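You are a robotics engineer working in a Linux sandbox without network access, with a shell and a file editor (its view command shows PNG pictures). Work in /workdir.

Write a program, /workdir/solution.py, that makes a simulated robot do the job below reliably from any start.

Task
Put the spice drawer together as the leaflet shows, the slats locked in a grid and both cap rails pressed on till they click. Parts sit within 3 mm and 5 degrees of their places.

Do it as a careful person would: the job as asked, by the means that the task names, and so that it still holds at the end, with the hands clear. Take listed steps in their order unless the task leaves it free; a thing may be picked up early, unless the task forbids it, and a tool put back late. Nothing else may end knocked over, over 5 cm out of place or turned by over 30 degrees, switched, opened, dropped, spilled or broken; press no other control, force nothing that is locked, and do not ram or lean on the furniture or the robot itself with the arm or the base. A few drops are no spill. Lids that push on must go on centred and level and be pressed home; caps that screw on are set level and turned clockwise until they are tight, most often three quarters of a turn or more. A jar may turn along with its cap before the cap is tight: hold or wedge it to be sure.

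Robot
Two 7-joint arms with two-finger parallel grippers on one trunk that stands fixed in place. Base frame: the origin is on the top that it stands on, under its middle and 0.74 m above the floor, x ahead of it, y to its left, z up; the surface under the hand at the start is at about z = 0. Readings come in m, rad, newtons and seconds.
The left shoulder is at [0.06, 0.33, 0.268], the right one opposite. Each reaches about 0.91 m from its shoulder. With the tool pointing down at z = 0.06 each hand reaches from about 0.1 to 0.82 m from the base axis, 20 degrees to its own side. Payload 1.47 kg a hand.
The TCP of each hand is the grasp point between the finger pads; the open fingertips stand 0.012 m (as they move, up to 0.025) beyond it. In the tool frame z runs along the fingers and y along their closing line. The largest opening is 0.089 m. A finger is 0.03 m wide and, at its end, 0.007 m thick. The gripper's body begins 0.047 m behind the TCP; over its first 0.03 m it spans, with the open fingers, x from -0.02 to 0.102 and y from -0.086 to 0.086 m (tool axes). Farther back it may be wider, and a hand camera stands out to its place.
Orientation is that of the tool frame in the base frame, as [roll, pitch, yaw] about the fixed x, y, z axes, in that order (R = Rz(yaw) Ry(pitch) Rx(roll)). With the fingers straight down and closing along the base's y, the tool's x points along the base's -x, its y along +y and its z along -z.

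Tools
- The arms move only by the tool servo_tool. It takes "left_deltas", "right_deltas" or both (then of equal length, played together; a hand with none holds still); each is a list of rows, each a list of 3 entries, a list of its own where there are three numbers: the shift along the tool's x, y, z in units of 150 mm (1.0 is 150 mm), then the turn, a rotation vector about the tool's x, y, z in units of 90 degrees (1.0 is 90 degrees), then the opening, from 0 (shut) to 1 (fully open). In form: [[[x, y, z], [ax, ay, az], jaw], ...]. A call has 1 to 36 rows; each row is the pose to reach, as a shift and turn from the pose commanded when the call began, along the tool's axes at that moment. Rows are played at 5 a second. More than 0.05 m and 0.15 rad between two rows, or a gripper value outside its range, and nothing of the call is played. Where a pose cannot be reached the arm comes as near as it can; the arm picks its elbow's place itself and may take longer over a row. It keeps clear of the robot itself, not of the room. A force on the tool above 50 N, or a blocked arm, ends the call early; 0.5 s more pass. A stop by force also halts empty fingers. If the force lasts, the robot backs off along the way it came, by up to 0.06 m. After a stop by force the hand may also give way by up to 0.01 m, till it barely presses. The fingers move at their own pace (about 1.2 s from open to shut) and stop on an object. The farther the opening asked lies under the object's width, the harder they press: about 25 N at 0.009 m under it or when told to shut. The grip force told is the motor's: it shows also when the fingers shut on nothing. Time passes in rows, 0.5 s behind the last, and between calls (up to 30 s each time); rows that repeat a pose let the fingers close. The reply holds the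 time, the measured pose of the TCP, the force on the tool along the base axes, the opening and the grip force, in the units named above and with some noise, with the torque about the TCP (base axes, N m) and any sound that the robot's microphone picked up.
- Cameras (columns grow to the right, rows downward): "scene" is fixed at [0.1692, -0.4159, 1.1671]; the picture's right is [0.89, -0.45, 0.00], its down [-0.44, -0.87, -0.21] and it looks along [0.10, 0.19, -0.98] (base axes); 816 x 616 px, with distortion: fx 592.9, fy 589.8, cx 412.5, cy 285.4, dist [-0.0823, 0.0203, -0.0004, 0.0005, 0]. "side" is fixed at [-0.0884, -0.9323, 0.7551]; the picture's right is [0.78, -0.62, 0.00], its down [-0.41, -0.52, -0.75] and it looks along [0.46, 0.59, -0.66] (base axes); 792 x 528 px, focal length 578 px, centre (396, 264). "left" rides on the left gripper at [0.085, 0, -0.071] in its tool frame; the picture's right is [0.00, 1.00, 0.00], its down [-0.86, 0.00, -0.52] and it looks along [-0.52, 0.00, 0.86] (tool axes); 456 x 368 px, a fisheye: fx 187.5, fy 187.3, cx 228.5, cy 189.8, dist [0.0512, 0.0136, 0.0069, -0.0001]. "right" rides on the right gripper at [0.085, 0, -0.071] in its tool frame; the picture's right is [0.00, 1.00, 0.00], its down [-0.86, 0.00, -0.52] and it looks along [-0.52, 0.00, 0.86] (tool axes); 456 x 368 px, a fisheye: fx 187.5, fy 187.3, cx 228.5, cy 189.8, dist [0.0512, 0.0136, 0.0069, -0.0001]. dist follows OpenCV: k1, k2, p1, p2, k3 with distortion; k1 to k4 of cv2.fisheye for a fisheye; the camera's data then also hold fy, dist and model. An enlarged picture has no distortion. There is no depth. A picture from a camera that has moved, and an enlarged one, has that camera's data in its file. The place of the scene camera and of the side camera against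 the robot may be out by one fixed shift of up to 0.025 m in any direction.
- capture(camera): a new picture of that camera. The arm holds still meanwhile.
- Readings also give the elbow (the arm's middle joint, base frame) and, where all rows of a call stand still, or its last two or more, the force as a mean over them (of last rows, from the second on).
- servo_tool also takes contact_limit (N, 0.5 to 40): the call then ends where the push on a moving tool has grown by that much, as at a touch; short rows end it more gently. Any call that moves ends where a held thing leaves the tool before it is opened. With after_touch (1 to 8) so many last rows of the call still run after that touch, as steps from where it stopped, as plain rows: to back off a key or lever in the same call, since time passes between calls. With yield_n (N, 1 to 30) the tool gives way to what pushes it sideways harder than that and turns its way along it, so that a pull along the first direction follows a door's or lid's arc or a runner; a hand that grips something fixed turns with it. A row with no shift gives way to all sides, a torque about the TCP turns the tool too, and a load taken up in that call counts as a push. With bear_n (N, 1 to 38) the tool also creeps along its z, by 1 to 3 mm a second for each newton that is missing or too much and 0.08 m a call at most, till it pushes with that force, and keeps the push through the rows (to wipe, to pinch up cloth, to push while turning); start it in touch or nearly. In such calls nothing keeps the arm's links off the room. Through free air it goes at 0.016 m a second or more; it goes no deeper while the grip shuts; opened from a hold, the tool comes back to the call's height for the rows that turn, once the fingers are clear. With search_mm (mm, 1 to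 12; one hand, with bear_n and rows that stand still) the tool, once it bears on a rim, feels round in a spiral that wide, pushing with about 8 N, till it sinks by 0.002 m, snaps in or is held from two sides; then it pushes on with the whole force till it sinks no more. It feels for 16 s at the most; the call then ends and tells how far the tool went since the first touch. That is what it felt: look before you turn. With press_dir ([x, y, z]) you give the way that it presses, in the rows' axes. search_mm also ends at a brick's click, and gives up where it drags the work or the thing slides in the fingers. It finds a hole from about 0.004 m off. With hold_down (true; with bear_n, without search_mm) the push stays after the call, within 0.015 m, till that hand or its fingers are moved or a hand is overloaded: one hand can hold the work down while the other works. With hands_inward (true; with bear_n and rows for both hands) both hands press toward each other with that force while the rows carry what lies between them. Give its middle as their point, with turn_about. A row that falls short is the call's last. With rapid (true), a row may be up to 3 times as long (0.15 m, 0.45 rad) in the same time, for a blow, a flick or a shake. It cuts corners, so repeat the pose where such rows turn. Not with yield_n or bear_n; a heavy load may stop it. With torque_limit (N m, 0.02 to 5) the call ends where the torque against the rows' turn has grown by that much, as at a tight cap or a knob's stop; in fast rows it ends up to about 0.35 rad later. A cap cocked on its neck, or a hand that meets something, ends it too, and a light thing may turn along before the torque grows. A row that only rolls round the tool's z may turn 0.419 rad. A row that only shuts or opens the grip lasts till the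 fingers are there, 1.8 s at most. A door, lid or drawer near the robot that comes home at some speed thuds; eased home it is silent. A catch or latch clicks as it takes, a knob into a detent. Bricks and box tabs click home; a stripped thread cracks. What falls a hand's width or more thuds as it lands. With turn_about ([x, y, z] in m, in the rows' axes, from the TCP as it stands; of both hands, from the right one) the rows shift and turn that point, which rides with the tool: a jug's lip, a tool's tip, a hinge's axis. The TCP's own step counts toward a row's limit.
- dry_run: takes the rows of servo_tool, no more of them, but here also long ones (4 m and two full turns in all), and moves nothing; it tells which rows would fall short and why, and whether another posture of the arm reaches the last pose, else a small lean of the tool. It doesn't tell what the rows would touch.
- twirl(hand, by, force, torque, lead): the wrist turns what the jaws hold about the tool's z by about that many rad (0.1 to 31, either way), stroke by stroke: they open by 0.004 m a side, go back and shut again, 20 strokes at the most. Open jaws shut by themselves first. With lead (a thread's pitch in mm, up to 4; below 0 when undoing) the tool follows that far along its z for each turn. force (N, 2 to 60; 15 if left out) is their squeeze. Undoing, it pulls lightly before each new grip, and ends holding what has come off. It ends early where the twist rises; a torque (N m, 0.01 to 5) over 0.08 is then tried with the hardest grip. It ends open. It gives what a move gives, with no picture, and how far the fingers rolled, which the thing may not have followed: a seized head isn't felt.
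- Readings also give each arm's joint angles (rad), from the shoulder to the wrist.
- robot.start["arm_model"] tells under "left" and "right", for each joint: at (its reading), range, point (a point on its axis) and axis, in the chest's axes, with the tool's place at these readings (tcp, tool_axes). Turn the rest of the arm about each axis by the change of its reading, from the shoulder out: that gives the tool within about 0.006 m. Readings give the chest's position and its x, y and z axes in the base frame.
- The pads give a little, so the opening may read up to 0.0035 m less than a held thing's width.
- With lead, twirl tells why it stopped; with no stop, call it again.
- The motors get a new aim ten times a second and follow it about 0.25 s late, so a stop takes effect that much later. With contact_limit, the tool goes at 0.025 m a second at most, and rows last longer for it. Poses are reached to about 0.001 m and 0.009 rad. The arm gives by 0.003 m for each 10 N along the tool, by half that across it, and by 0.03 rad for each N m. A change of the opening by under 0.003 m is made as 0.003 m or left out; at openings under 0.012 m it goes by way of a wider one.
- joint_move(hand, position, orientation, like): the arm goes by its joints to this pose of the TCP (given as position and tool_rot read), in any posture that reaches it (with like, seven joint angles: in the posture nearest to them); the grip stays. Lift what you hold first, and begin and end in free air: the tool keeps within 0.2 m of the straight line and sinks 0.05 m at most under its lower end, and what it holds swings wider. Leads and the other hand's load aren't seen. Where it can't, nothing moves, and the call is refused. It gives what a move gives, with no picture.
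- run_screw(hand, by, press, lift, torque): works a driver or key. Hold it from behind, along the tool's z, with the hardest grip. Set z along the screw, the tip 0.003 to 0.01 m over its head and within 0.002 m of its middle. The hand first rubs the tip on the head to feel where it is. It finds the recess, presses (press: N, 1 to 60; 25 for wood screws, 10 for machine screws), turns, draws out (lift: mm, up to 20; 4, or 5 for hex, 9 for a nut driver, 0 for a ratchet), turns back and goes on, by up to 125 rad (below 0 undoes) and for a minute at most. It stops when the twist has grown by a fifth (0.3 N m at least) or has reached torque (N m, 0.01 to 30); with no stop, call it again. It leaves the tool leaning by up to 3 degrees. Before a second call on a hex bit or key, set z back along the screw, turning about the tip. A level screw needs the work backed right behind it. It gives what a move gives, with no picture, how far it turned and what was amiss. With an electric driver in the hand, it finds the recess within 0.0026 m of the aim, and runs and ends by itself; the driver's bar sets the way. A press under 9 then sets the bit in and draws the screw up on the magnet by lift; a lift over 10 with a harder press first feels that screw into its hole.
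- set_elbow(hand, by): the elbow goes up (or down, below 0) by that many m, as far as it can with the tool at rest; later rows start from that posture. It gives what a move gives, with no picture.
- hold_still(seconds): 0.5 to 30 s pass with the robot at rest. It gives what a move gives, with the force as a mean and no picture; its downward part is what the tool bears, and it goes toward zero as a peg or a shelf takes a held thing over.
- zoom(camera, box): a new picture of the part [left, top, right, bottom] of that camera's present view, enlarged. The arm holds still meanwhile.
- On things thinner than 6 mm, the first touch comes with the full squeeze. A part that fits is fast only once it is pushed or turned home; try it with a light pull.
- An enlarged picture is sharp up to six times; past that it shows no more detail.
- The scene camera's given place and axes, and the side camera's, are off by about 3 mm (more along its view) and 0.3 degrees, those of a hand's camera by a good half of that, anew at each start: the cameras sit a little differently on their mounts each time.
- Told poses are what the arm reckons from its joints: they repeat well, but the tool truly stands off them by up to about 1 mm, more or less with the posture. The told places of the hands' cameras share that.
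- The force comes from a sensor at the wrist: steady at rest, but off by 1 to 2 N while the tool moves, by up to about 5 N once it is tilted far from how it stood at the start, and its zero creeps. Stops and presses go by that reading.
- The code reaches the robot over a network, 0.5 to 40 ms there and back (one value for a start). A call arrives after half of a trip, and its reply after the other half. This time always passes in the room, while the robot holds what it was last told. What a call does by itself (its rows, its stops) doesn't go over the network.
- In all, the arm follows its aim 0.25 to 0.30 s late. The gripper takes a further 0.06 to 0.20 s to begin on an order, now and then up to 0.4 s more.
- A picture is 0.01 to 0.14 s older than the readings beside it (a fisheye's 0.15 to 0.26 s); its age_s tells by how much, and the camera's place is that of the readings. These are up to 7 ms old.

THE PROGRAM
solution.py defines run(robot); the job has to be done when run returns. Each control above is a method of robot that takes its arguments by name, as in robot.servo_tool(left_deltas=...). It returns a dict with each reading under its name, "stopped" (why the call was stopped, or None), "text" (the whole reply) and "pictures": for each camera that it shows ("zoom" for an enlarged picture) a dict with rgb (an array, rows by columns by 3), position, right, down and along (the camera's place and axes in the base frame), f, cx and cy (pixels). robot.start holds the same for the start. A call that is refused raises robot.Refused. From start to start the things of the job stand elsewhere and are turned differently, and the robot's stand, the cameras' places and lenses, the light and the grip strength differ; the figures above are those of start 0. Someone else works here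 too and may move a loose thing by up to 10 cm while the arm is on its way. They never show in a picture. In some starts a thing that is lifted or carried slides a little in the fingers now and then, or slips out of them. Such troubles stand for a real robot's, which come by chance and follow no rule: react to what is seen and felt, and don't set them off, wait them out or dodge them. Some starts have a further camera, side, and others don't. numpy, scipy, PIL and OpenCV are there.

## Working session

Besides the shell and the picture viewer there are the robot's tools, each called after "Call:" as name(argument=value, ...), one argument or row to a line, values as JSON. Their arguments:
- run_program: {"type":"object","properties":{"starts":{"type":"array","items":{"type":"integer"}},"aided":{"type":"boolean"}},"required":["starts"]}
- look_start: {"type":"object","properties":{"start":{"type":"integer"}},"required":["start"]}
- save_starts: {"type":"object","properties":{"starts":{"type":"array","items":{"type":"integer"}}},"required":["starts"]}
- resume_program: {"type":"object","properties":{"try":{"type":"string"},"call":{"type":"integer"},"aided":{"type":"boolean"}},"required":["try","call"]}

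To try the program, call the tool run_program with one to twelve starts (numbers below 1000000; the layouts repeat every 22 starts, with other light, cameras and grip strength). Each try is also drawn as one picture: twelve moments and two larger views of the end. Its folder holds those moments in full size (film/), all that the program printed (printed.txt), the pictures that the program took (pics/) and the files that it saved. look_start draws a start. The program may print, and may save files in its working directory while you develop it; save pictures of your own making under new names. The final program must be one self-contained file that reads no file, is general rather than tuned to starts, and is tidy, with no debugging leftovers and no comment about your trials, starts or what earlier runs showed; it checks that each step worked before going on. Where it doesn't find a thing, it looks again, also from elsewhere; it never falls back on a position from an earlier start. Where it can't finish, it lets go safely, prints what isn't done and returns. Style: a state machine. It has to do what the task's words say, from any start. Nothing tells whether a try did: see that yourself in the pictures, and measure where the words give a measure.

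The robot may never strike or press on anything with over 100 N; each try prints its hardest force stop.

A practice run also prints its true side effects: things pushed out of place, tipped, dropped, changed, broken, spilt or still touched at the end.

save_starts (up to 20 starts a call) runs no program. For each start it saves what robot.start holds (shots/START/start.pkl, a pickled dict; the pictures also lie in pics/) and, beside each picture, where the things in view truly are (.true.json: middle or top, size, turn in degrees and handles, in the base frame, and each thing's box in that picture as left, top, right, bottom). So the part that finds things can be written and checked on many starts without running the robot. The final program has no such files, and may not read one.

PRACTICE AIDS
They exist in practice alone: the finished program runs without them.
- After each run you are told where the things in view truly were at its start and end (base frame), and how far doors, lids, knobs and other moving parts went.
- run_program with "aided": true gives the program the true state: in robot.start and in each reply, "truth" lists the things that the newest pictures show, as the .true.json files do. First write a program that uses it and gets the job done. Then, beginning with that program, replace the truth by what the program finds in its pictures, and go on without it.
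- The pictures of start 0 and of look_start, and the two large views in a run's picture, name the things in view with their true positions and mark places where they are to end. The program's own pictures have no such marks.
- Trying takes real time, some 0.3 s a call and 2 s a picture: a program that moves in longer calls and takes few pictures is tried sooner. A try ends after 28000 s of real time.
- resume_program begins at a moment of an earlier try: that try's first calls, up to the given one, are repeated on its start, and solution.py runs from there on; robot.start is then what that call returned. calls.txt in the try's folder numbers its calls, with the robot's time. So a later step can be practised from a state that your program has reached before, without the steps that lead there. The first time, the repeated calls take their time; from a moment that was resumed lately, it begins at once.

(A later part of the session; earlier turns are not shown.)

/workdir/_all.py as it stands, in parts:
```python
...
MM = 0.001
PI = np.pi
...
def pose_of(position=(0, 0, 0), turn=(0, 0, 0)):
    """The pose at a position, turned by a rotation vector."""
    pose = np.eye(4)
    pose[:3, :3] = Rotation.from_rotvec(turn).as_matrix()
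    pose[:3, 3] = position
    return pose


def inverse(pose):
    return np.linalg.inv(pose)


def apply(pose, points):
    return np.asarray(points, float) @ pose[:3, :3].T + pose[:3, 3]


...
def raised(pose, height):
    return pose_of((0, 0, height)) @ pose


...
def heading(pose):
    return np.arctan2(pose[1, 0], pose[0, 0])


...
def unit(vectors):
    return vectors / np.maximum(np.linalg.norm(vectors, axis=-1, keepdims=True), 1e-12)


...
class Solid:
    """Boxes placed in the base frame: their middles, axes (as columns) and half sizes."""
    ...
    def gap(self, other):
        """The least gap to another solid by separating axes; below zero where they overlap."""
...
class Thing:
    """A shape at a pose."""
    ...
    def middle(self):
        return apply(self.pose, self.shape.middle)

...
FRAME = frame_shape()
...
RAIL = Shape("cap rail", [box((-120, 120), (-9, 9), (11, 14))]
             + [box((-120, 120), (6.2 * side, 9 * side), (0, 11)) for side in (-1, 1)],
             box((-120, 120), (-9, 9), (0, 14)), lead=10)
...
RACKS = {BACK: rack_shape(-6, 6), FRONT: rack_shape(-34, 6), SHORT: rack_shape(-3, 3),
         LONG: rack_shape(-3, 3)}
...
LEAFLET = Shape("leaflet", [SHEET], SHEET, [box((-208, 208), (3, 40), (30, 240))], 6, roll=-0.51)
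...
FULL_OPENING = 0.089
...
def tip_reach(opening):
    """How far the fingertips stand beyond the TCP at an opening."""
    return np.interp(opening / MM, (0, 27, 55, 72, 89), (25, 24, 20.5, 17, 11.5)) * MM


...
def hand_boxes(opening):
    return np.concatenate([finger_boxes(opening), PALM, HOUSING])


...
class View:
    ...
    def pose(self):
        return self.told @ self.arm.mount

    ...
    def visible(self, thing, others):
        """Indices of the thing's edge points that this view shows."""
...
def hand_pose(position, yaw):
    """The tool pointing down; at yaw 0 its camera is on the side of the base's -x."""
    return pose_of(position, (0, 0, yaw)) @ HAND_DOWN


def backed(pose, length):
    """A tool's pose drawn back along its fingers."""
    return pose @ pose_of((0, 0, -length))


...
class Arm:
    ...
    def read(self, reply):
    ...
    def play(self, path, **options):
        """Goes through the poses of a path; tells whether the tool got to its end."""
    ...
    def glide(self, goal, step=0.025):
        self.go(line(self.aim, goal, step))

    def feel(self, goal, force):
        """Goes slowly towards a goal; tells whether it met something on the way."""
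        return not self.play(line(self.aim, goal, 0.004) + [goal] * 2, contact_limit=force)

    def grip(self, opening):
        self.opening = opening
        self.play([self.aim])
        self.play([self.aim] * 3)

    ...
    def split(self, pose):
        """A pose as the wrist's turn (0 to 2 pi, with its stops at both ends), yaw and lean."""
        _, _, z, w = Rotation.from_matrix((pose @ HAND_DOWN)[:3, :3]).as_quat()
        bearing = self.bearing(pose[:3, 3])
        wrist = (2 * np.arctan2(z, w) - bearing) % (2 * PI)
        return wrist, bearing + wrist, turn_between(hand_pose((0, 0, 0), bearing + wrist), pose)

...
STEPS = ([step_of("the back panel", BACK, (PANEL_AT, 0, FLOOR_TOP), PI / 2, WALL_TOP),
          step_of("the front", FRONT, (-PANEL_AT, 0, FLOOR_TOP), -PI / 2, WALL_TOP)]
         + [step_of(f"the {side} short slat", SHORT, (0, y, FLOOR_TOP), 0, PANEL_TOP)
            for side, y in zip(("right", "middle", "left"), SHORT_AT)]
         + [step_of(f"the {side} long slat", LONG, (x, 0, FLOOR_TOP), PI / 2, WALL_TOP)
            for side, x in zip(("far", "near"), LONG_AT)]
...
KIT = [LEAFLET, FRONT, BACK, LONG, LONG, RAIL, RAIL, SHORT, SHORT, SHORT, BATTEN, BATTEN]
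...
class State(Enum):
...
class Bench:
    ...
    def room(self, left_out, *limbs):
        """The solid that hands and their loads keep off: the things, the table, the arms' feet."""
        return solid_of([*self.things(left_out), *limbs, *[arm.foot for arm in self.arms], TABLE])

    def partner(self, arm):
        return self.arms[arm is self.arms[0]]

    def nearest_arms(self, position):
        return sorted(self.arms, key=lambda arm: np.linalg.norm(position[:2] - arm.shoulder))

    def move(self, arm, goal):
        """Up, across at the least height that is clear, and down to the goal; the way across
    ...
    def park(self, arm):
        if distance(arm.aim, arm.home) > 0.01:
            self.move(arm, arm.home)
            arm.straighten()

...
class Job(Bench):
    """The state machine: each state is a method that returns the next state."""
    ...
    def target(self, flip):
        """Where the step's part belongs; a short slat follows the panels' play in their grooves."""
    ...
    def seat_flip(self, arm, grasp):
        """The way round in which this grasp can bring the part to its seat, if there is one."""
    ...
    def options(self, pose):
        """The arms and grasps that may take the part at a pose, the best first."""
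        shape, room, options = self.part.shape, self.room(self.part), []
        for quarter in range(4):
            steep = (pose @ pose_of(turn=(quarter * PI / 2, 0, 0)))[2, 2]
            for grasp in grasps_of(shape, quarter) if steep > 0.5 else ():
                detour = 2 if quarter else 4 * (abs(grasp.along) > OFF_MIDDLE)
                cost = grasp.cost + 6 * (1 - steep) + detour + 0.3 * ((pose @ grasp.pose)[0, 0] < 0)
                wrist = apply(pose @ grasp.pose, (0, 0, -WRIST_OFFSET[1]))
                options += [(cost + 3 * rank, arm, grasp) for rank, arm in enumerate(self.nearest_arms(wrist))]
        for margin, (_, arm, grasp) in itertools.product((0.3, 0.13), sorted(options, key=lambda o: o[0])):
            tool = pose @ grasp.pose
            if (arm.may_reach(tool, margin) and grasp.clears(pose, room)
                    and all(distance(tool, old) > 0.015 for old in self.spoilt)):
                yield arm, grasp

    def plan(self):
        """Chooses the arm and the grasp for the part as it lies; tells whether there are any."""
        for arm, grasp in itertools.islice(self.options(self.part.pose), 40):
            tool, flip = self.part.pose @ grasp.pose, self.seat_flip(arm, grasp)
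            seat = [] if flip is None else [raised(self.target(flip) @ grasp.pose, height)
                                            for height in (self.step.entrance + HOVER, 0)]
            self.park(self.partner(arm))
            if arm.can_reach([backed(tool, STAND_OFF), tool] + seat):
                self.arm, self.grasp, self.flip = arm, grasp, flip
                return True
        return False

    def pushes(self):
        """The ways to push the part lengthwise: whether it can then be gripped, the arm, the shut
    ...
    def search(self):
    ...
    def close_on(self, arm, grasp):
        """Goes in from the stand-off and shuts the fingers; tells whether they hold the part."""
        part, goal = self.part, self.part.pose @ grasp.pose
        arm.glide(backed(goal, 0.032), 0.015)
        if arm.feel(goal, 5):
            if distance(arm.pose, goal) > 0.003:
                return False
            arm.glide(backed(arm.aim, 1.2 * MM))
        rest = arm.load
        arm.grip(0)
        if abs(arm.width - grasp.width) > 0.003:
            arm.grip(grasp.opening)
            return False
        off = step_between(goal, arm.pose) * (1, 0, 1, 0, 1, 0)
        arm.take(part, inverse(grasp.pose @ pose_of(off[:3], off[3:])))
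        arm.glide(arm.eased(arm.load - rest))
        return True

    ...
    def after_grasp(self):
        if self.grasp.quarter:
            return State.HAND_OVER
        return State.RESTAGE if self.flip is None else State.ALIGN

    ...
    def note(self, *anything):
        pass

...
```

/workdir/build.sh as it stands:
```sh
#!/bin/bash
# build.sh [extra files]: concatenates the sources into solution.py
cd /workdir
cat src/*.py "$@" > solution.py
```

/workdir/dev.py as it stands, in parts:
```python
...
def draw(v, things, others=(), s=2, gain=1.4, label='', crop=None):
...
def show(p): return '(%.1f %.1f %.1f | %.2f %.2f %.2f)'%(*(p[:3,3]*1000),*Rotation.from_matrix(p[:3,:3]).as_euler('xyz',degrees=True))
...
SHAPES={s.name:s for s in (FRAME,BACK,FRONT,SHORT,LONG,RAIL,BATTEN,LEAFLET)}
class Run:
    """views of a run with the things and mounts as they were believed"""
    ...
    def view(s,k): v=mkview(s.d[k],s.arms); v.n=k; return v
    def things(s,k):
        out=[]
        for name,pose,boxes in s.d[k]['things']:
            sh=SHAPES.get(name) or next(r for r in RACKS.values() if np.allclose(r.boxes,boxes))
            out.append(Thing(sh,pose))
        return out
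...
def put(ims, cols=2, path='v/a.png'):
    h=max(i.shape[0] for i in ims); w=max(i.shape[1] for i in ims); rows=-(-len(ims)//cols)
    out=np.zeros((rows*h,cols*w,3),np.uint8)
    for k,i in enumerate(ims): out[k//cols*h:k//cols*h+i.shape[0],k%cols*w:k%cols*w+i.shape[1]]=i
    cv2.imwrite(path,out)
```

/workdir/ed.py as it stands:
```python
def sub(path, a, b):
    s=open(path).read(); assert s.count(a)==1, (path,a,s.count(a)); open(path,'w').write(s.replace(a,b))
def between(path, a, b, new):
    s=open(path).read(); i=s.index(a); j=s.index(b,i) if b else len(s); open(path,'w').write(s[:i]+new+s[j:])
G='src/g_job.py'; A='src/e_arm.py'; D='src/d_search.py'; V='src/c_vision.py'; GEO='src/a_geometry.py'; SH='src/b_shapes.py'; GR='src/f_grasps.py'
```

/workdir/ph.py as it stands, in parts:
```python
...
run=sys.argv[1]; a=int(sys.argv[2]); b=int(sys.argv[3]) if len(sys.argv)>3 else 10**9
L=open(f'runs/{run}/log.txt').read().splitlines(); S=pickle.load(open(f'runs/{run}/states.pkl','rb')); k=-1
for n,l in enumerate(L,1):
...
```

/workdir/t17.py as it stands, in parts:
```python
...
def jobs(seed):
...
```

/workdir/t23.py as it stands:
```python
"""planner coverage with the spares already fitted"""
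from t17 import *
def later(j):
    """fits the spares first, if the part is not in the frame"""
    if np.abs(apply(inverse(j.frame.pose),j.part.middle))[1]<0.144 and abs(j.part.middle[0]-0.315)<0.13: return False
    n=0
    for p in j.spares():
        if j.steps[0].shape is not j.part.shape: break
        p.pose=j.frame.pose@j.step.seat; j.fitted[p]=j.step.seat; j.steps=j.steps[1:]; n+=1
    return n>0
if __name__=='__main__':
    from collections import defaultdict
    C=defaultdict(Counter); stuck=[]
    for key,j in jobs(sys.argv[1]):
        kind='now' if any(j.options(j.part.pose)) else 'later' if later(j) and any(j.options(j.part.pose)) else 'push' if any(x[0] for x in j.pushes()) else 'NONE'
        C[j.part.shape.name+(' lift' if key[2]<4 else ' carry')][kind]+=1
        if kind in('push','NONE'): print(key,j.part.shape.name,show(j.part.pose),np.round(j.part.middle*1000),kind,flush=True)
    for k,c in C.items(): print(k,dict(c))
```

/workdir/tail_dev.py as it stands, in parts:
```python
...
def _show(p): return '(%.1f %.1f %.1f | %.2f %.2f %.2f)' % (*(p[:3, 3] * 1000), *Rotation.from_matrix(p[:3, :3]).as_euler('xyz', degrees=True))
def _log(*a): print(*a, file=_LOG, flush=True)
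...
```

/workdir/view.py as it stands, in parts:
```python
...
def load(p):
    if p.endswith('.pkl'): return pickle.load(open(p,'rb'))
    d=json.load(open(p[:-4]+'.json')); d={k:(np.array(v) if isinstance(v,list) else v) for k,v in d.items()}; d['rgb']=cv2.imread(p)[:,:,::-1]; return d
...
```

```bash
cd /workdir && for r in 1 3 8 14; do echo == $r; grep -n "^[A-Z]" runs/028_start$r/log.txt | tail -32 | awk '{printf "%s %s %s; ", $1, $(NF-3), $(NF-2)}' ; echo; done
```

```text
== 1
173:ALIGN call 270; 178:INSERT call 273; 190:ALIGN call 285; 195:INSERT call 288; 207:ALIGN call 300; 211:ALIGN call 303; 215:ALIGN call 306; 219:INSERT call 309; 236:VERIFY call 330; 244:CHOOSE call 335; 245:LOCATE call 335; 247:PICK call 338; 250:ALIGN call 344; 254:SEARCH call 346; 279:LOCATE call 366; 280:DISLODGE call 366; 281:SEARCH call 375; 310:SEARCH call 397; 341:SEARCH call 417; 378:LOCATE call 456; 379:DISLODGE call 456; 380:SEARCH call 467; 403:SEARCH call 490; 446:SEARCH call 510; 483:LOCATE call 549; 484:DISLODGE call 549; 485:SEARCH call 560; 508:SEARCH call 583; 549:SEARCH call 603; 586:SEARCH call 642; 611:SEARCH call 662; 654:FINISH call 682; 
== 3
446:LOCATE call 636; 448:PICK call 639; 451:ALIGN call 645; 454:SEARCH call 647; 466:LOCATE call 667; 467:DISLODGE call 667; 472:SEARCH call 677; 482:LOCATE call 697; 483:DISLODGE call 697; 484:LOCATE call 697; 486:PICK call 700; 489:ALIGN call 706; 492:INSERT call 709; 506:VERIFY call 727; 511:CHOOSE call 732; 512:LOCATE call 732; 513:SEARCH call 732; 549:SEARCH call 752; 577:SEARCH call 772; 600:LOCATE call 811; 601:DISLODGE call 811; 602:SEARCH call 811; 634:SEARCH call 831; 642:LOCATE call 851; 643:DISLODGE call 851; 644:SEARCH call 851; 652:LOCATE call 871; 653:DISLODGE call 871; 654:SEARCH call 871; 665:LOCATE call 891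; 666:DISLODGE call 891; 667:FINISH call 891; 
== 8
254:SEARCH call 276; 266:LOCATE call 296; 267:DISLODGE call 296; 268:LOCATE call 296; 270:PICK call 299; 273:ALIGN call 305; 276:SEARCH call 307; 288:LOCATE call 327; 290:PICK call 330; 293:ALIGN call 336; 296:INSERT call 339; 310:VERIFY call 357; 315:CHOOSE call 362; 316:LOCATE call 362; 317:SEARCH call 362; 328:LOCATE call 382; 329:DISLODGE call 382; 330:SEARCH call 391; 342:LOCATE call 411; 343:DISLODGE call 411; 344:SEARCH call 419; 356:LOCATE call 439; 358:PICK call 443; 361:HAND_OVER call 449; 364:ALIGN call 467; 368:SEARCH call 469; 393:LOCATE call 489; 394:DISLODGE call 489; 395:SEARCH call 489; 410:LOCATE call 509; 411:DISLODGE call 509; 412:FINISH call 509; 
== 14
641:INSERT call 870; 654:VERIFY call 887; 659:CHOOSE call 892; 660:LOCATE call 892; 662:PICK call 895; 665:ALIGN call 901; 668:SEARCH call 903; 679:LOCATE call 923; 680:DISLODGE call 923; 711:SEARCH call 947; 722:LOCATE call 967; 723:DISLODGE call 967; 724:LOCATE call 967; 726:PICK call 970; 729:ALIGN call 976; 732:INSERT call 979; 747:VERIFY call 998; 752:CHOOSE call 1003; 753:LOCATE call 1003; 754:SEARCH call 1003; 763:LOCATE call 1023; 764:DISLODGE call 1023; 765:SEARCH call 1023; 774:LOCATE call 1043; 775:DISLODGE call 1043; 776:SEARCH call 1043; 785:LOCATE call 1063; 786:DISLODGE call 1063; 787:SEARCH call 1063; 796:LOCATE call 1083; 797:DISLODGE call 1083; 798:FINISH call 1083; 
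```

```bash
cd /workdir && python - <<'E'
from dev import *
ims=[]
for run,line in (('028_start1',279),('028_start3',466),('028_start3',665),('028_start8',410),('028_start14',679),('028_start14',796)):
    L=open(f'runs/{run}/log.txt').read().splitlines()
    import re
    k=sum(1 for l in L[:line] if re.match('[A-Z]',l))-1
    S=pickle.load(open(f'runs/{run}/states.pkl','rb'))[k]
    v=[int(m[1]) for l in L[:line] for m in [re.search(r' v(\d+)-',l)] if m][-1]
    r=Run('runs/'+run); p=S['things'][S['part']]
    th=Thing(SHAPES[p[0]],p[1]); print(run,S['state'],show(p[1]),th.middle,v)
    best=max(range(v,v+7),key=lambda n:len(r.view(n).visible(th,r.things(n))))
    im=draw(r.view(best),[th],r.things(best),s=1,label=f'{run} {best}')
    im=cv2.resize(im,(620,int(620*im.shape[0]/im.shape[1])))
    ims.append(im); del r
put(ims,3)
E
```

```text
028_start1 LOCATE (342.5 12.0 34.7 | -125.62 -0.44 179.97) [ 0.3424 -0.0099  0.0189] 74
028_start3 LOCATE (341.0 -380.9 31.9 | -121.43 -0.49 0.09) [ 0.3411 -0.3579  0.0178] 143
028_start3 LOCATE (374.8 -374.2 25.2 | 113.21 -0.49 179.90) [ 0.3747 -0.3494  0.0146] 211
028_start8 LOCATE (315.6 -105.4 38.8 | -89.98 15.49 0.68) [ 0.3153 -0.0784  0.0388] 112
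028_start14 LOCATE (324.2 -415.5 20.0 | 90.00 0.06 173.46) [ 0.3273 -0.3886  0.02  ] 195
028_start14 LOCATE (283.7 -411.5 19.6 | -90.00 -0.41 -6.45) [ 0.2867 -0.3846  0.0196] 235
```

View /workdir/v/a.png

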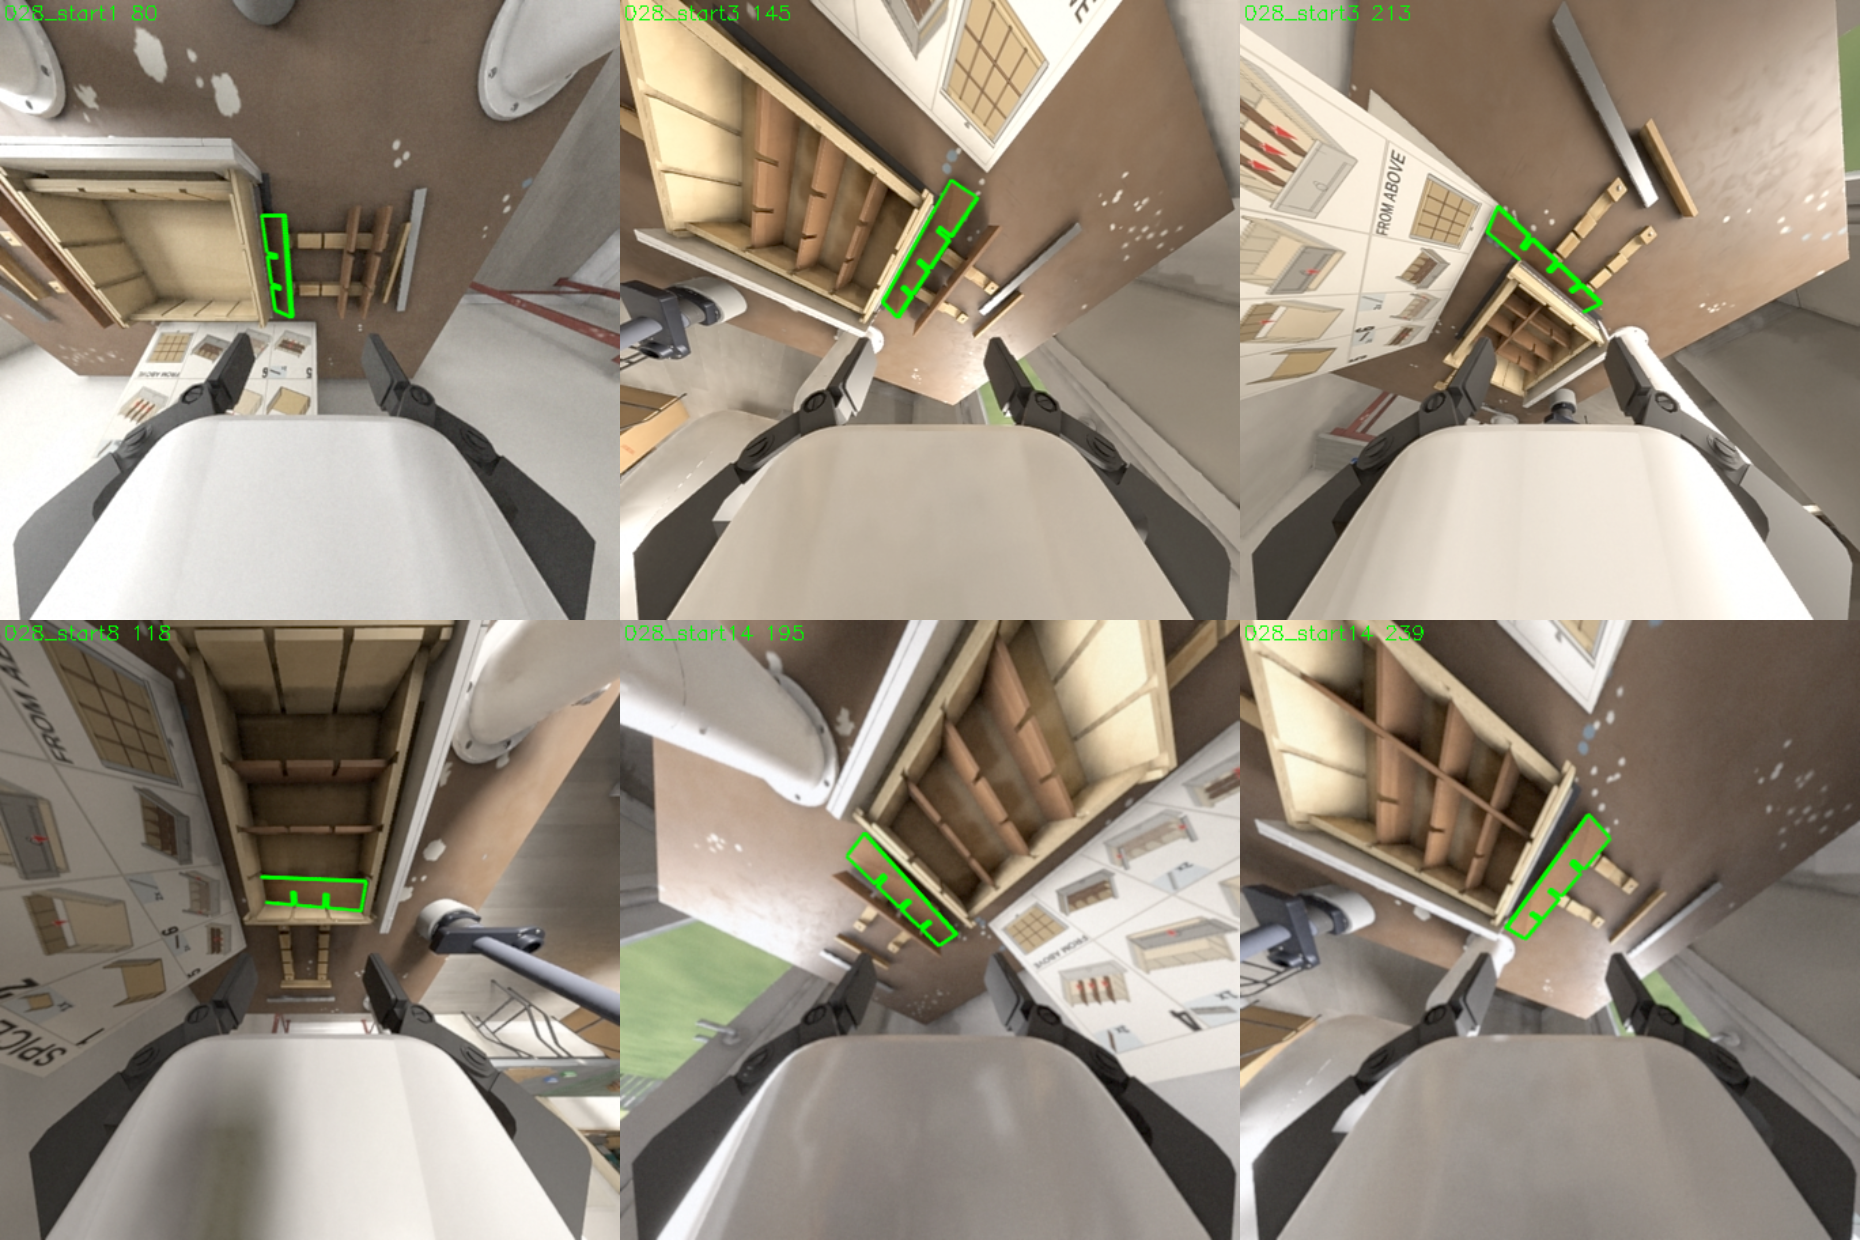

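```bash
cd /workdir && rm -rf src_bak4 && cp -r src src_bak4 && cat t17.py && cat > src/f_grasps.py <<'E'


# ---------------------------------------------------------------- grasps

SLANTS = (0.0, 0.2, -0.2, 0.4, -0.4, 0.6, -0.6)


class Grasp(NamedTuple):
    """The tool's pose in a part's axes, and the fingers' distance when they meet it and before.

    quarter counts right angles round the part's length from the grasp that comes from its top;
    along is the distance from its middle. A part that is pinched at a slant swings into line as
    it is lifted: in_line is the grasp that it has then.
    """
    pose: np.ndarray
    width: float
    opening: float
    quarter: int
    along: float
    cost: float
    in_line: "Grasp | None" = None

    @property
    def lifted(self):
        return self.in_line or self

    def clears(self, pose, solid):
        """Whether the hand keeps off a solid, open and shut, when the part is at this pose."""
        tool = pose @ self.pose
        return (Solid((backed(tool, 2 * MM), hand_boxes(self.opening))).gap(solid) > 2 * MM
                and Solid((tool, hand_boxes(self.width))).gap(solid) > 0.7 * MM)


def jaws_on(width, height, bite, slant, yaw):
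    """The tool's pose, from the middle of a bar's top, and the width that its fingers take in
    when they reach by bite past both edges of that top."""
    drop = width * abs(np.sin(slant))
    skew = min(height, (bite + drop) / np.cos(slant)) * np.sin(slant)
    span = width * np.cos(slant) + abs(skew)
    return pose_of(turn=(slant, 0, 0)) @ hand_pose((0, -skew / 2, tip_reach(span) - bite - drop / 2), yaw), span


@cache
def grasps_of(shape, quarter, slant=0.0):
    """The grasps of a shape from one side, or at a slant to it, the best first."""
    turn, solid, grasps = pose_of(turn=(quarter * PI / 2, 0, 0)), Solid((np.eye(4), shape.boxes)), []
    for handle in shape.handles:
        low, high = np.sort(apply(inverse(turn), handle), axis=0)
        (_, width, height), pitch = high - low, 0.01 if slant else 0.005
        count = (high[0] - 4 * MM) // pitch * (high[0] > 0.02)
        bites = [bite * MM for bite in (26, 19, 14, 11.5, 8, 4.7)[2 * bool(slant):] if bite * MM < height + 0.008]
        for yaw, along, (shallow, bite) in itertools.product(
                (0, PI), np.arange(-count, count + 1) * pitch, enumerate(bites[:3 if slant else 5])):
            top = turn @ pose_of((along, (low[1] + high[1]) / 2, high[2]))
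            (pose, span), (straight, _) = (jaws_on(width, height, bite, angle, yaw) for angle in (slant, 0))
            if span + 6 * MM > FULL_OPENING or Solid((top @ pose, hand_boxes(span + 4 * MM))).gap(solid) < 1.5 * MM:
                continue
            off = abs(abs(along) - shape.aside) / 2 if quarter else abs(along * np.cos(yaw) + shape.lead)
            swings = slant and width < 2 * height
            in_line = Grasp(top @ straight, width, width + 0.012, quarter, along, 0) if swings else None
            grasps += [Grasp(top @ pose, span, min(span + spare * MM, FULL_OPENING), quarter, along,
                             off / 0.02 + 0.6 * shallow + 0.5 * narrow + (10 + 8 * abs(slant)) * bool(slant), in_line)
                       for narrow, spare in enumerate((24, 12, 6))]
    return sorted(grasps, key=lambda grasp: grasp.cost)
E
python - <<'E'
from ed import *
sub(G,"""        for quarter in range(4):
            steep = (pose @ pose_of(turn=(quarter * PI / 2, 0, 0)))[2, 2]
            for grasp in grasps_of(shape, quarter) if steep > 0.5 else ():""","""        for quarter, slant in itertools.product(range(4), SLANTS):
            steep = (pose @ pose_of(turn=(quarter * PI / 2 + slant, 0, 0)))[2, 2]
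            for grasp in grasps_of(shape, quarter, slant) if steep > 0.5 else ():""")
sub(G,"""            tool, flip = self.part.pose @ grasp.pose, self.seat_flip(arm, grasp)
            seat = [] if flip is None else [raised(self.target(flip) @ grasp.pose, height)""","""            tool, flip = self.part.pose @ grasp.pose, self.seat_flip(arm, grasp.lifted)
            seat = [] if flip is None else [raised(self.target(flip) @ grasp.lifted.pose, height)""")
sub(G,"""        if abs(arm.width - grasp.width) > 0.003:""","""        if not grasp.lifted.width - 0.003 < arm.width < grasp.width + 0.003:""")
sub(G,"inverse(grasp.pose @ pose_of(off[:3], off[3:]))","inverse(grasp.lifted.pose @ pose_of(off[:3], off[3:]))")
sub(G,"""        rest = arm.load
        arm.glide(raised(arm.aim, 0.03), 0.008)
        self.note(0, arm.load - rest)
        return self.after_grasp()""","""        self.grasp = grasp.lifted
        arm.glide(raised(arm.aim, 0.03), 0.008)
        return self.after_grasp()""")
E
cat > stuck.py <<'E'
"""the job at a line of a run's log, offline"""
from t17 import *
import re
def job_at(run,line):
    L=open(f'runs/{run}/log.txt').read().splitlines()
    k=sum(1 for l in L[:line] if re.match('[A-Z]',l))-1
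    S=pickle.load(open(f'runs/{run}/states.pkl','rb'))[k]
    j=Job(ROBOT); shapes=[FRAME,*KIT,*RACKS.values()]
    T=[Thing(next(s for s in shapes if s.name==n and (n!='rack' or np.allclose(s.boxes,b))),p) for n,p,b in S['things']]
    j.frame,j.parts=T[0],[t for t in T[1:] if t.shape in (*RACKS,RAIL,LEAFLET)]
    j.fixtures=[t for t in T[1:] if t not in j.parts]
    j.fitted,j.steps,j.part={T[i]:x for i,x in S['fitted']},STEPS[S['done']:],S['part'] and T[S['part']]
    return j
CASES=(('028_start1',279),('028_start3',466),('028_start3',665),('028_start8',328),('028_start8',410),('028_start14',679),('028_start14',796))
if __name__=='__main__':
    for c in CASES:
        j=job_at(*c); t=time.time(); o=list(itertools.islice(j.options(j.part.pose),3)); print(c,show(j.part.pose),'%.1fs'%(time.time()-t))
        for a,g in o: print('   ',a.name,g.quarter,'al %.0f w %.1f op %.1f cost %.1f'%(g.along*1000,g.width*1000,g.opening*1000,g.cost),show(j.part.pose@g.pose),bool(g.in_line))
E
```

```text
from dev import *
import drop, dev
class FR:
    Refused=KeyError
    start=pickle.load(open('shots/0/start.pkl','rb'))
Arm.can_reach=lambda s,p: True
Bench.park=lambda s,a: None
def jobs(seed):
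    D=pickle.load(open(f'drops_{seed}.pkl','rb')); cur=None
    for run,done,k,q in D:
        if run!=cur: st=drop.stages(run); cur=run
        T,part,hov=st[done]; j=Job(FR); j.frame=T[0]; j.part=Thing(part.shape,q); T=[j.part if t is part else t for t in T]
        j.parts=[t for t in T[1:] if t.shape in (*RACKS,RAIL,LEAFLET)]; j.fixtures=[t for t in T[1:] if t not in j.parts]
        j.steps=STEPS[done:]
        for s in STEPS[:done]:
            p=min((t for t in j.parts if t.shape is s.shape and t is not j.part),key=lambda t:distance(t.pose,j.frame.pose@s.seat)); j.fitted[p]=inverse(j.frame.pose)@p.pose
        j.part.pose=raised(q,0.0005)
        yield (run,done,k),j
if __name__=='__main__':
    from collections import defaultdict
    if '-n' in sys.argv: dev.SLANTS=[(0,0)]
    C=defaultdict(Counter)
    for key,j in jobs(sys.argv[1]):
        t0=time.time(); ok=j.plan()
        kind='NONE' if not ok else 'q%d%s%s'%(j.grasp.quarter,'' if j.flip is not None or j.grasp.quarter else 'r','')
        if not ok:
            P=list(j.pushes()); p=any(x[0] for x in P)
            if p: kind='push'; ok=True
            elif sum(t.shape is j.part.shape and t not in j.fitted for t in j.parts)>1: kind='other'
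            if not p and P: kind+='+stir'
        C[j.part.shape.name+(' lift' if key[2]<4 else ' carry')][kind]+=1
        if not ok or '-v' in sys.argv: print(key,j.part.shape.name,show(j.part.pose),kind,'%.0fs'%(time.time()-t0),flush=True)
    for k,c in C.items(): print(k,dict(c))
```

```bash
cd /workdir && sed -i 's/Job(ROBOT)/Job(FR)/' stuck.py && python stuck.py; (python t23.py 1 > /tmp/a1 2>&1 & python t23.py 2 > /tmp/a2 2>&1; wait; cat /tmp/a1 /tmp/a2)
```

```text
('028_start1', 279) (342.5 12.0 34.7 | -125.62 -0.44 179.97) 12.9s
    left 2 al -70 w 9.0 op 33.0 cost 11.6 (412.6 17.7 42.5 | 137.07 0.44 -0.03) True
    left 2 al -70 w 9.0 op 33.0 cost 11.6 (412.6 17.7 42.5 | -137.07 -0.44 179.97) True
    left 2 al -70 w 9.0 op 21.0 cost 12.1 (412.6 17.7 42.5 | 137.07 0.44 -0.03) True
('028_start3', 466) (341.0 -380.9 31.9 | -121.43 -0.49 0.09) 39.1s
('028_start3', 665) (374.8 -374.2 25.2 | 113.21 -0.49 179.90) 5.1s
    right 2 al 60 w 12.4 op 36.4 cost 13.4 (314.8 -378.1 34.9 | -136.13 0.49 -0.10) True
    right 2 al -70 w 12.4 op 24.4 cost 13.7 (444.8 -378.3 33.8 | -136.13 0.49 -0.10) True
    right 2 al 50 w 12.4 op 36.4 cost 13.7 (324.8 -378.1 34.8 | -136.13 0.49 -0.10) True
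('028_start8', 328) (336.1 53.6 26.0 | -90.00 0.16 179.65) 2.8s
    left 1 al -80 w 52.1 op 76.1 cost 14.6 (415.9 29.4 34.0 | 157.08 -0.16 -0.35) False
    left 1 al -90 w 52.1 op 76.1 cost 14.9 (425.9 29.4 34.0 | 157.08 -0.16 -0.35) False
    left 1 al 90 w 52.1 op 76.1 cost 14.9 (245.9 30.5 33.5 | 157.08 -0.16 -0.35) False
('028_start8', 410) (315.6 -105.4 38.8 | -89.98 15.49 0.68) 17.1s
('028_start14', 679) (324.2 -415.5 20.0 | 90.00 0.06 173.46) 10.2s
('028_start14', 796) (283.7 -411.5 19.6 | -90.00 -0.41 -6.45) 1.3s
    right 1 al 130 w 54.1 op 66.1 cost 14.2 (415.6 -401.2 30.5 | -168.54 -0.41 -6.45) False
    right 1 al 130 w 54.1 op 60.1 cost 14.7 (415.6 -401.2 30.5 | -168.54 -0.41 -6.45) False
    right 1 al 130 w 54.1 op 66.1 cost 14.8 (415.5 -401.9 33.7 | -168.54 -0.41 -6.45) False
('017_start24', 0, 1) back panel (320.4 31.4 25.3 | -72.29 0.13 -179.94) [320.  -2.  36.] push
('017_start24', 7, 5) cap rail (305.7 -350.0 16.0 | 168.45 0.00 -179.82) [ 306. -349.    9.] NONE
('017_start24', 7, 7) cap rail (304.4 -348.7 9.5 | -90.00 0.00 -179.69) [ 304. -356.    9.] NONE
('017_start24', 8, 6) cap rail (305.1 -17.6 16.4 | 179.75 -0.01 -4.22) [305. -18.   9.] push
back panel lift {'now': 7, 'push': 1}
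back panel carry {'now': 8}
front lift {'now': 8}
front carry {'now': 8}
short slat lift {'now': 21, 'later': 3}
short slat carry {'now': 24}
long slat lift {'now': 14, 'later': 2}
long slat carry {'now': 16}
cap rail lift {'now': 16}
cap rail carry {'now': 13, 'NONE': 2, 'push': 1}
('017_start26', 2, 5) short slat (325.0 -22.4 2.5 | 0.27 -0.00 179.09) [325. -22.  29.] NONE
('017_start28', 0, 4) back panel (321.0 -13.1 3.7 | -12.25 -0.00 178.62) [321. -21.  38.] push
('017_start28', 0, 7) back panel (316.6 -6.3 2.5 | -19.98 0.00 179.66) [316. -18.  35.] NONE
('017_start28', 8, 4) cap rail (325.7 -19.6 11.5 | -90.00 0.00 178.80) [326. -27.  11.] NONE
('017_start28', 8, 5) cap rail (319.8 -13.1 2.2 | 9.30 -0.14 -179.39) [320. -12.   9.] NONE
back panel lift {'now': 8}
back panel carry {'now': 6, 'push': 1, 'NONE': 1}
front lift {'now': 8}
front carry {'now': 8}
short slat lift {'later': 2, 'now': 22}
short slat carry {'now': 23, 'NONE': 1}
long slat lift {'later': 2, 'now': 14}
long slat carry {'now': 16}
cap rail lift {'now': 16}
cap rail carry {'now': 14, 'NONE': 2}
```

```bash
cd /workdir && cat > t24.py <<'E'
from t23 import *
from stuck import job_at
KEYS={'1':[('017_start24', 0, 1),('017_start24', 7, 5),('017_start24', 7, 7),('017_start24', 8, 6)],'2':[('017_start26', 2, 5),('017_start28', 0, 4),('017_start28', 0, 7),('017_start28', 8, 4),('017_start28', 8, 5)]}
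def hard(seed):
    for key,j in jobs(seed):
        if key in KEYS[seed]:
            later(j); yield key,j
if __name__=='__main__':
  for key,j in hard(sys.argv[1]):
    part=j.part; room=j.room(part); snug=min(Solid(part.placed).gap(room),0)-2*MM
    print(key,part.shape.name,show(part.pose),'leaflet',[show(t.pose) for t in j.parts if t.shape is LEAFLET])
    P=list(j.pushes())
    for length,side in itertools.product((0.035,0.065,0.08,0.1),(-1,1)):
        way=-side*unit(part.pose[:3,0]*(1,1,0)); shifts=[pose_of(s*length*way) for s in (0.3,0.6,1)]
        blocked=any(Solid((s@part.pose,part.shape.boxes)).gap(room)<snug for s in shifts)
        print('   ',length,'%+.0f'%way[0],'blocked' if blocked else 'grip %s'%any(j.options(shifts[-1]@part.pose)),'tips',sum(abs(p[3][:3,3]@way-length-0.012)<1e-4 for p in P))
E
python t24.py 1 > /tmp/a1 2>&1 & python t24.py 2 > /tmp/a2 2>&1; wait; cat /tmp/a1 /tmp/a2
```

```text
('017_start24', 0, 1) back panel (320.4 31.4 25.3 | -72.29 0.13 -179.94) leaflet ['(489.1 -238.1 3.8 | -29.55 -0.22 -90.87)']
    0.035 -1 grip True tips 64
    0.035 +1 grip True tips 55
    0.065 -1 grip True tips 52
    0.065 +1 blocked tips 0
    0.08 -1 grip True tips 32
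    0.08 +1 blocked tips 0
    0.1 -1 grip True tips 0
    0.1 +1 blocked tips 0
('017_start24', 7, 5) cap rail (305.7 -350.0 16.0 | 168.45 0.00 -179.82) leaflet ['(489.1 -238.1 3.8 | -29.55 -0.22 -90.87)']
    0.035 -1 grip False tips 0
    0.035 +1 grip False tips 0
    0.065 -1 blocked tips 0
    0.065 +1 blocked tips 0
    0.08 -1 blocked tips 0
    0.08 +1 blocked tips 0
    0.1 -1 blocked tips 0
    0.1 +1 blocked tips 0
('017_start24', 7, 7) cap rail (304.4 -348.7 9.5 | -90.00 0.00 -179.69) leaflet ['(489.1 -238.1 3.8 | -29.55 -0.22 -90.87)']
    0.035 -1 grip False tips 0
    0.035 +1 grip False tips 0
    0.065 -1 blocked tips 0
    0.065 +1 blocked tips 0
    0.08 -1 blocked tips 0
    0.08 +1 blocked tips 0
    0.1 -1 blocked tips 0
    0.1 +1 blocked tips 0
('017_start24', 8, 6) cap rail (305.1 -17.6 16.4 | 179.75 -0.01 -4.22) leaflet ['(489.1 -238.1 3.8 | -29.55 -0.22 -90.87)']
    0.035 +1 grip False tips 6
    0.035 -1 grip False tips 0
    0.065 +1 grip True tips 6
    0.065 -1 grip True tips 0
    0.08 +1 blocked tips 0
    0.08 -1 grip True tips 0
    0.1 +1 blocked tips 0
    0.1 -1 grip True tips 0
('017_start26', 2, 5) short slat (325.0 -22.4 2.5 | 0.27 -0.00 179.09) leaflet ['(494.9 -147.2 4.3 | -29.53 -0.38 -92.94)']
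    0.035 -1 grip False tips 0
    0.035 +1 grip True tips 0
    0.065 -1 grip False tips 0
    0.065 +1 grip True tips 0
    0.08 -1 grip True tips 0
    0.08 +1 blocked tips 0
    0.1 -1 grip True tips 0
    0.1 +1 blocked tips 0
('017_start28', 0, 4) back panel (321.0 -13.1 3.7 | -12.25 -0.00 178.62) leaflet ['(508.2 -191.7 3.8 | -29.82 0.07 -87.37)']
    0.035 -1 grip True tips 0
    0.035 +1 grip True tips 6
    0.065 -1 grip True tips 0
    0.065 +1 blocked tips 0
    0.08 -1 grip True tips 0
    0.08 +1 blocked tips 0
    0.1 -1 grip True tips 0
    0.1 +1 blocked tips 0
('017_start28', 0, 7) back panel (316.6 -6.3 2.5 | -19.98 0.00 179.66) leaflet ['(508.2 -191.7 3.8 | -29.82 0.07 -87.37)']
    0.035 -1 grip True tips 0
    0.035 +1 grip True tips 0
    0.065 -1 grip True tips 0
    0.065 +1 blocked tips 0
    0.08 -1 grip True tips 0
    0.08 +1 blocked tips 0
    0.1 -1 grip True tips 0
    0.1 +1 blocked tips 0
('017_start28', 8, 4) cap rail (325.7 -19.6 11.5 | -90.00 0.00 178.80) leaflet ['(508.2 -191.7 3.8 | -29.82 0.07 -87.37)']
    0.035 -1 blocked tips 0
    0.035 +1 grip True tips 0
    0.065 -1 blocked tips 0
    0.065 +1 blocked tips 0
    0.08 -1 blocked tips 0
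    0.08 +1 blocked tips 0
    0.1 -1 blocked tips 0
    0.1 +1 blocked tips 0
('017_start28', 8, 5) cap rail (319.8 -13.1 2.2 | 9.30 -0.14 -179.39) leaflet ['(508.2 -191.7 3.8 | -29.82 0.07 -87.37)']
    0.035 -1 grip False tips 24
    0.035 +1 grip True tips 0
    0.065 -1 grip True tips 0
    0.065 +1 blocked tips 0
    0.08 -1 grip True tips 0
    0.08 +1 blocked tips 0
    0.1 -1 grip True tips 0
    0.1 +1 blocked tips 0
```

```bash
cd /workdir && cat > tail_try.py <<'E'


def _drag(self):
    part, arm = self.part, self.nearest_arms(self.part.middle)[0]
    way = unit(np.cross(part.pose[:3, 0], (0, 0, 1))); way *= np.sign(way @ (part.middle - self.frame.middle)) * WAY
    spot = apply(part.pose, part.shape.middle + (ALONG, 0, 0)) + way * OFF
    yaw = min((heading(part.pose) + s * PI / 2 for s in (1, -1)), key=lambda y: abs(arm.split(hand_pose(spot, y))[0] - PI))
    tips = hand_pose(spot + (0, 0, 0.02 + tip_reach(0)), yaw)
    self.park(self.partner(arm)); arm.grip(0); self.move(arm, tips)
    rest = arm.load
    _log('    feel', arm.feel(raised(tips, -0.04), 3), _show(arm.pose), arm.load - rest)
    for k in range(3):
        _log('    drag', arm.play(line(arm.aim, pose_of(way * 0.012) @ arm.aim, 0.002), bear_n=5), _show(arm.pose), _show(arm.aim), arm.load - rest)
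    _log('    text', arm.reply['text'][-600:].replace('\n', ' / '))
    arm.glide(raised(arm.aim, 0.05), 0.01)
    _log('    after', _show(arm.pose), _show(arm.aim))
    Job.locate = lambda j: (_log('    found', _show(j.part.pose), j.part.middle), State.FINISH)[1]
    return State.SEARCH
Job.dislodge = _drag
WAY, ALONG, OFF = 1, 0, 0
E
python mkresume.py 028_start14 680 && ./build.sh tail_dev.py tail_try.py /tmp/resume.py
```

```text
DISLODGE [the far long slat] call 923 t=2238 cpu=591
```

Call:
resume_program(
  try="028_start14",
  call=923,
)

```text
start 14: the program ran to its end; ended at 2301 s after 32 calls; force stops 0; side effects: none; picture: runs/029_start14/film.png
truly, at the start (base frame, m): drawer back panel middle [0.33, 0.025, 0.04], turned 180.0 degrees; spice drawer front middle [0.33, -0.499, 0.055], turned 0.0 degrees; short divider slat middle [0.33, 0.078, 0.032], turned 0.0 degrees; short divider slat middle [0.33, 0.126, 0.032], turned 0.0 degrees; short divider slat middle [0.33, 0.174, 0.032], turned 0.0 degrees; long divider slat middle [0.33, -0.385, 0.032], turned 0.0 degrees; long divider slat middle [0.33, -0.433, 0.032], turned 0.0 degrees; cap rail middle [0.293, 0.28, 0.007], turned 91.0 degrees; cap rail middle [0.362, -0.676, 0.007], turned 88.0 degrees; drawer leaflet middle [0.602, -0.094, 0.133], turned -88.0 degrees; drawer frame middle [0.315, -0.18, 0.046], turned -90.0 degrees
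truly, at the end (base frame, m): drawer back panel middle [0.421, -0.183, 0.043], turned 89.0 degrees; spice drawer front middle [0.19, -0.18, 0.058], turned -91.0 degrees; short divider slat middle [0.316, -0.249, 0.035], turned -1.0 degrees; short divider slat middle [0.318, -0.114, 0.035], turned 0.0 degrees; short divider slat middle [0.317, -0.182, 0.035], turned -1.0 degrees; long divider slat middle [0.326, -0.402, 0.02], turned 0.0 degrees; long divider slat middle [0.33, -0.433, 0.032], turned 0.0 degrees; cap rail middle [0.293, 0.28, 0.007], turned 91.0 degrees; cap rail middle [0.362, -0.676, 0.007], turned 88.0 degrees
Not done: the far long slat, the near long slat, the right cap rail, the left cap rail
extra {'search': 1} t=2301 cpu=9
```

```bash
cd /workdir && cut -c1-700 runs/029_start14/log.txt
```

```text
    feel True (326.7 -388.4 47.6 | 179.91 0.23 -96.60) [-0.5   0.2   1.3  -0.03  0.02  0.  ]
    drag True (326.4 -400.1 47.6 | -179.97 0.23 -96.60) (326.0 -400.6 47.6 | -180.00 0.00 -96.54) [-0.1   2.8   5.9  -0.02  0.03 -0.03]
    drag True (324.9 -412.1 47.8 | -179.97 0.23 -96.60) (324.6 -412.5 47.6 | -180.00 0.00 -96.54) [0.5  2.8  6.3  0.01 0.05 0.01]
    drag True (324.2 -417.7 47.9 | 179.98 1.03 -95.91) (323.2 -424.4 47.6 | -180.00 0.00 -96.54) [ 4.7  21.    5.9   0.39 -0.09  0.09]
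    text rce: 0.0 / left_joint angles: [-0.784, -0.552, -0.019, 2.255, -0.009, 1.435, -0.799] / left_elbow: [-0.018, 0.254, 0.545] / right_position: [0.3242, -0.4177, 0.0479] / right_tool_rot: [-3.142, 0.018, -1.674] / right_contact_force: [6.1, 20.2, 5.9] / right_torque: [0.5, 0.11, 0.09] / right_grip_width: 0.0 / right_grasp_force: 22.6 / right_joint angles: [-0.506, -0.253, 0.208, 2.916, 0.148, 0.48, 1.237] / right_elbow: [0.0448, -0.309, 0.565] / right joints allow a turn about the tool's z of: [2.269, -5.236] / chest position: [0.0, 0.0, 0.268] / chest axes: [[1.0, 0.0, 0.0001], [0.0, 1.0, -0.0001], [-0.0001, 0.0001, 1.0]]
    after (322.0 -424.1 96.6 | 179.98 0.17 -96.60) (323.2 -424.4 97.6 | -180.00 0.00 -96.54)
SEARCH [the far long slat] call 933 t=2254 cpu=1
    fit frame v0-6 (316.0 -182.3 -0.0 | -0.00 -0.00 -0.56) step [-0.2  0.2 -0.  -0.  -0.   1.5] sup 0.56 end 0.54 n 1848 ev 385
    fit leaflet v0-6 (506.3 -99.6 2.9 | -29.84 -0.04 -87.75) step [ 1.2  2.2 -1.2 -6.3 -1.7  4.9] sup 0.89 end 0.86 n 754 ev 407
    fit cap rail v0-6 (292.7 277.9 -2.3 | -0.60 0.04 -178.51) step [ -0.2   1.3  -2.9 -10.3   5.3   2.5] sup 0.51 end 0.42 n 214 ev 34
    fit cap rail v0-6 (360.9 -678.9 -1.6 | 2.14 0.43 178.68) step [-0.1  0.7 -2.4 37.1  1.1  0.2] sup 0.62 end 0.61 n 1094 ev 296
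    fit long slat v0-6 (329.4 -435.5 5.7 | -1.23 -0.00 -0.12) step [ -0.2  -0.2   2.2 -21.1  -0.1  -1.7] sup 0.57 end 0.54 n 1685 ev 377
    fit long slat v0-6 (349.1 -181.9 3.1 | 1.01 0.34 89.36) step [ 0.9 -0.1 -4.9 17.6  6.  -1.4] sup 0.26 end 0.28 n 794 ev -73
    fit long slat v0-6 (329.2 -382.3 2.8 | -0.30 0.07 179.68) step [ 0.2 -3.8 -0.2 -4.8  2.9 -4.6] sup 0.27 end 0.19 n 1657 ev -137
    fit long slat v0-6 (325.7 -429.8 17.4 | -85.72 -0.11 -0.33) step [   0.3    5.7   -3.2 -217.7    4.1   -1.1] sup 0.63 end 0.61 n 1706 ev 486
    fit long slat v0-6 (326.1 -376.1 20.1 | 91.45 0.01 -0.29) step [  0.2  -0.    0.2 -49.5   0.6  -2.1] sup 0.50 end 0.30 n 1676 ev 248
    fit long slat v0-6 (325.7 -430.1 19.7 | -90.00 -0.08 -0.32) step [ 0.  -0.3  0.  -0.  -0.2  0.6] sup 0.65 end 0.62 n 1710 ev 507
    found (325.7 -430.1 19.7 | -90.00 -0.08 -0.32) [ 0.3259 -0.4031  0.0197]
FINISH [the far long slat] call 953 t=2285 cpu=9
```

```bash
cd /workdir && cat >> tail_try.py <<'E'
def _drag2(self):
    _drag(self)
    self.part = min((p for p in self.parts if p.shape is RAIL), key=lambda p: p.middle[1]); _log('    rail', _show(self.part.pose))
    global WAY; WAY = -1
    _drag(self)
    return State.FINISH
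Job.dislodge = _drag2
E
python mkresume.py 028_start14 797 && ./build.sh tail_dev.py tail_try.py /tmp/resume.py
```

```text
DISLODGE [the near long slat] call 1083 t=2577 cpu=708
```

Call:
resume_program(
  try="028_start14",
  call=1083,
)

```text
start 14: the program ran to its end; ended at 2622 s after 21 calls; force stops 0; side effects: none; picture: runs/030_start14/film.png
truly, at the start (base frame, m): drawer back panel middle [0.33, 0.025, 0.04], turned 180.0 degrees; spice drawer front middle [0.33, -0.499, 0.055], turned 0.0 degrees; short divider slat middle [0.33, 0.078, 0.032], turned 0.0 degrees; short divider slat middle [0.33, 0.126, 0.032], turned 0.0 degrees; short divider slat middle [0.33, 0.174, 0.032], turned 0.0 degrees; long divider slat middle [0.33, -0.385, 0.032], turned 0.0 degrees; long divider slat middle [0.33, -0.433, 0.032], turned 0.0 degrees; cap rail middle [0.293, 0.28, 0.007], turned 91.0 degrees; cap rail middle [0.362, -0.676, 0.007], turned 88.0 degrees; drawer leaflet middle [0.602, -0.094, 0.133], turned -88.0 degrees; drawer frame middle [0.315, -0.18, 0.046], turned -90.0 degrees
truly, at the end (base frame, m): drawer back panel middle [0.421, -0.183, 0.043], turned 89.0 degrees; spice drawer front middle [0.19, -0.18, 0.058], turned -91.0 degrees; short divider slat middle [0.316, -0.248, 0.035], turned -1.0 degrees; short divider slat middle [0.317, -0.114, 0.035], turned 0.0 degrees; short divider slat middle [0.316, -0.181, 0.035], turned 0.0 degrees; long divider slat middle [0.286, -0.403, 0.02], turned -6.0 degrees; long divider slat middle [0.35, -0.181, 0.035], turned 90.0 degrees; cap rail middle [0.293, 0.28, 0.007], turned 91.0 degrees; cap rail middle [0.364, -0.651, 0.007], turned 90.0 degrees
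Not done: the near long slat, the right cap rail, the left cap rail
extra {} t=2622 cpu=0
```

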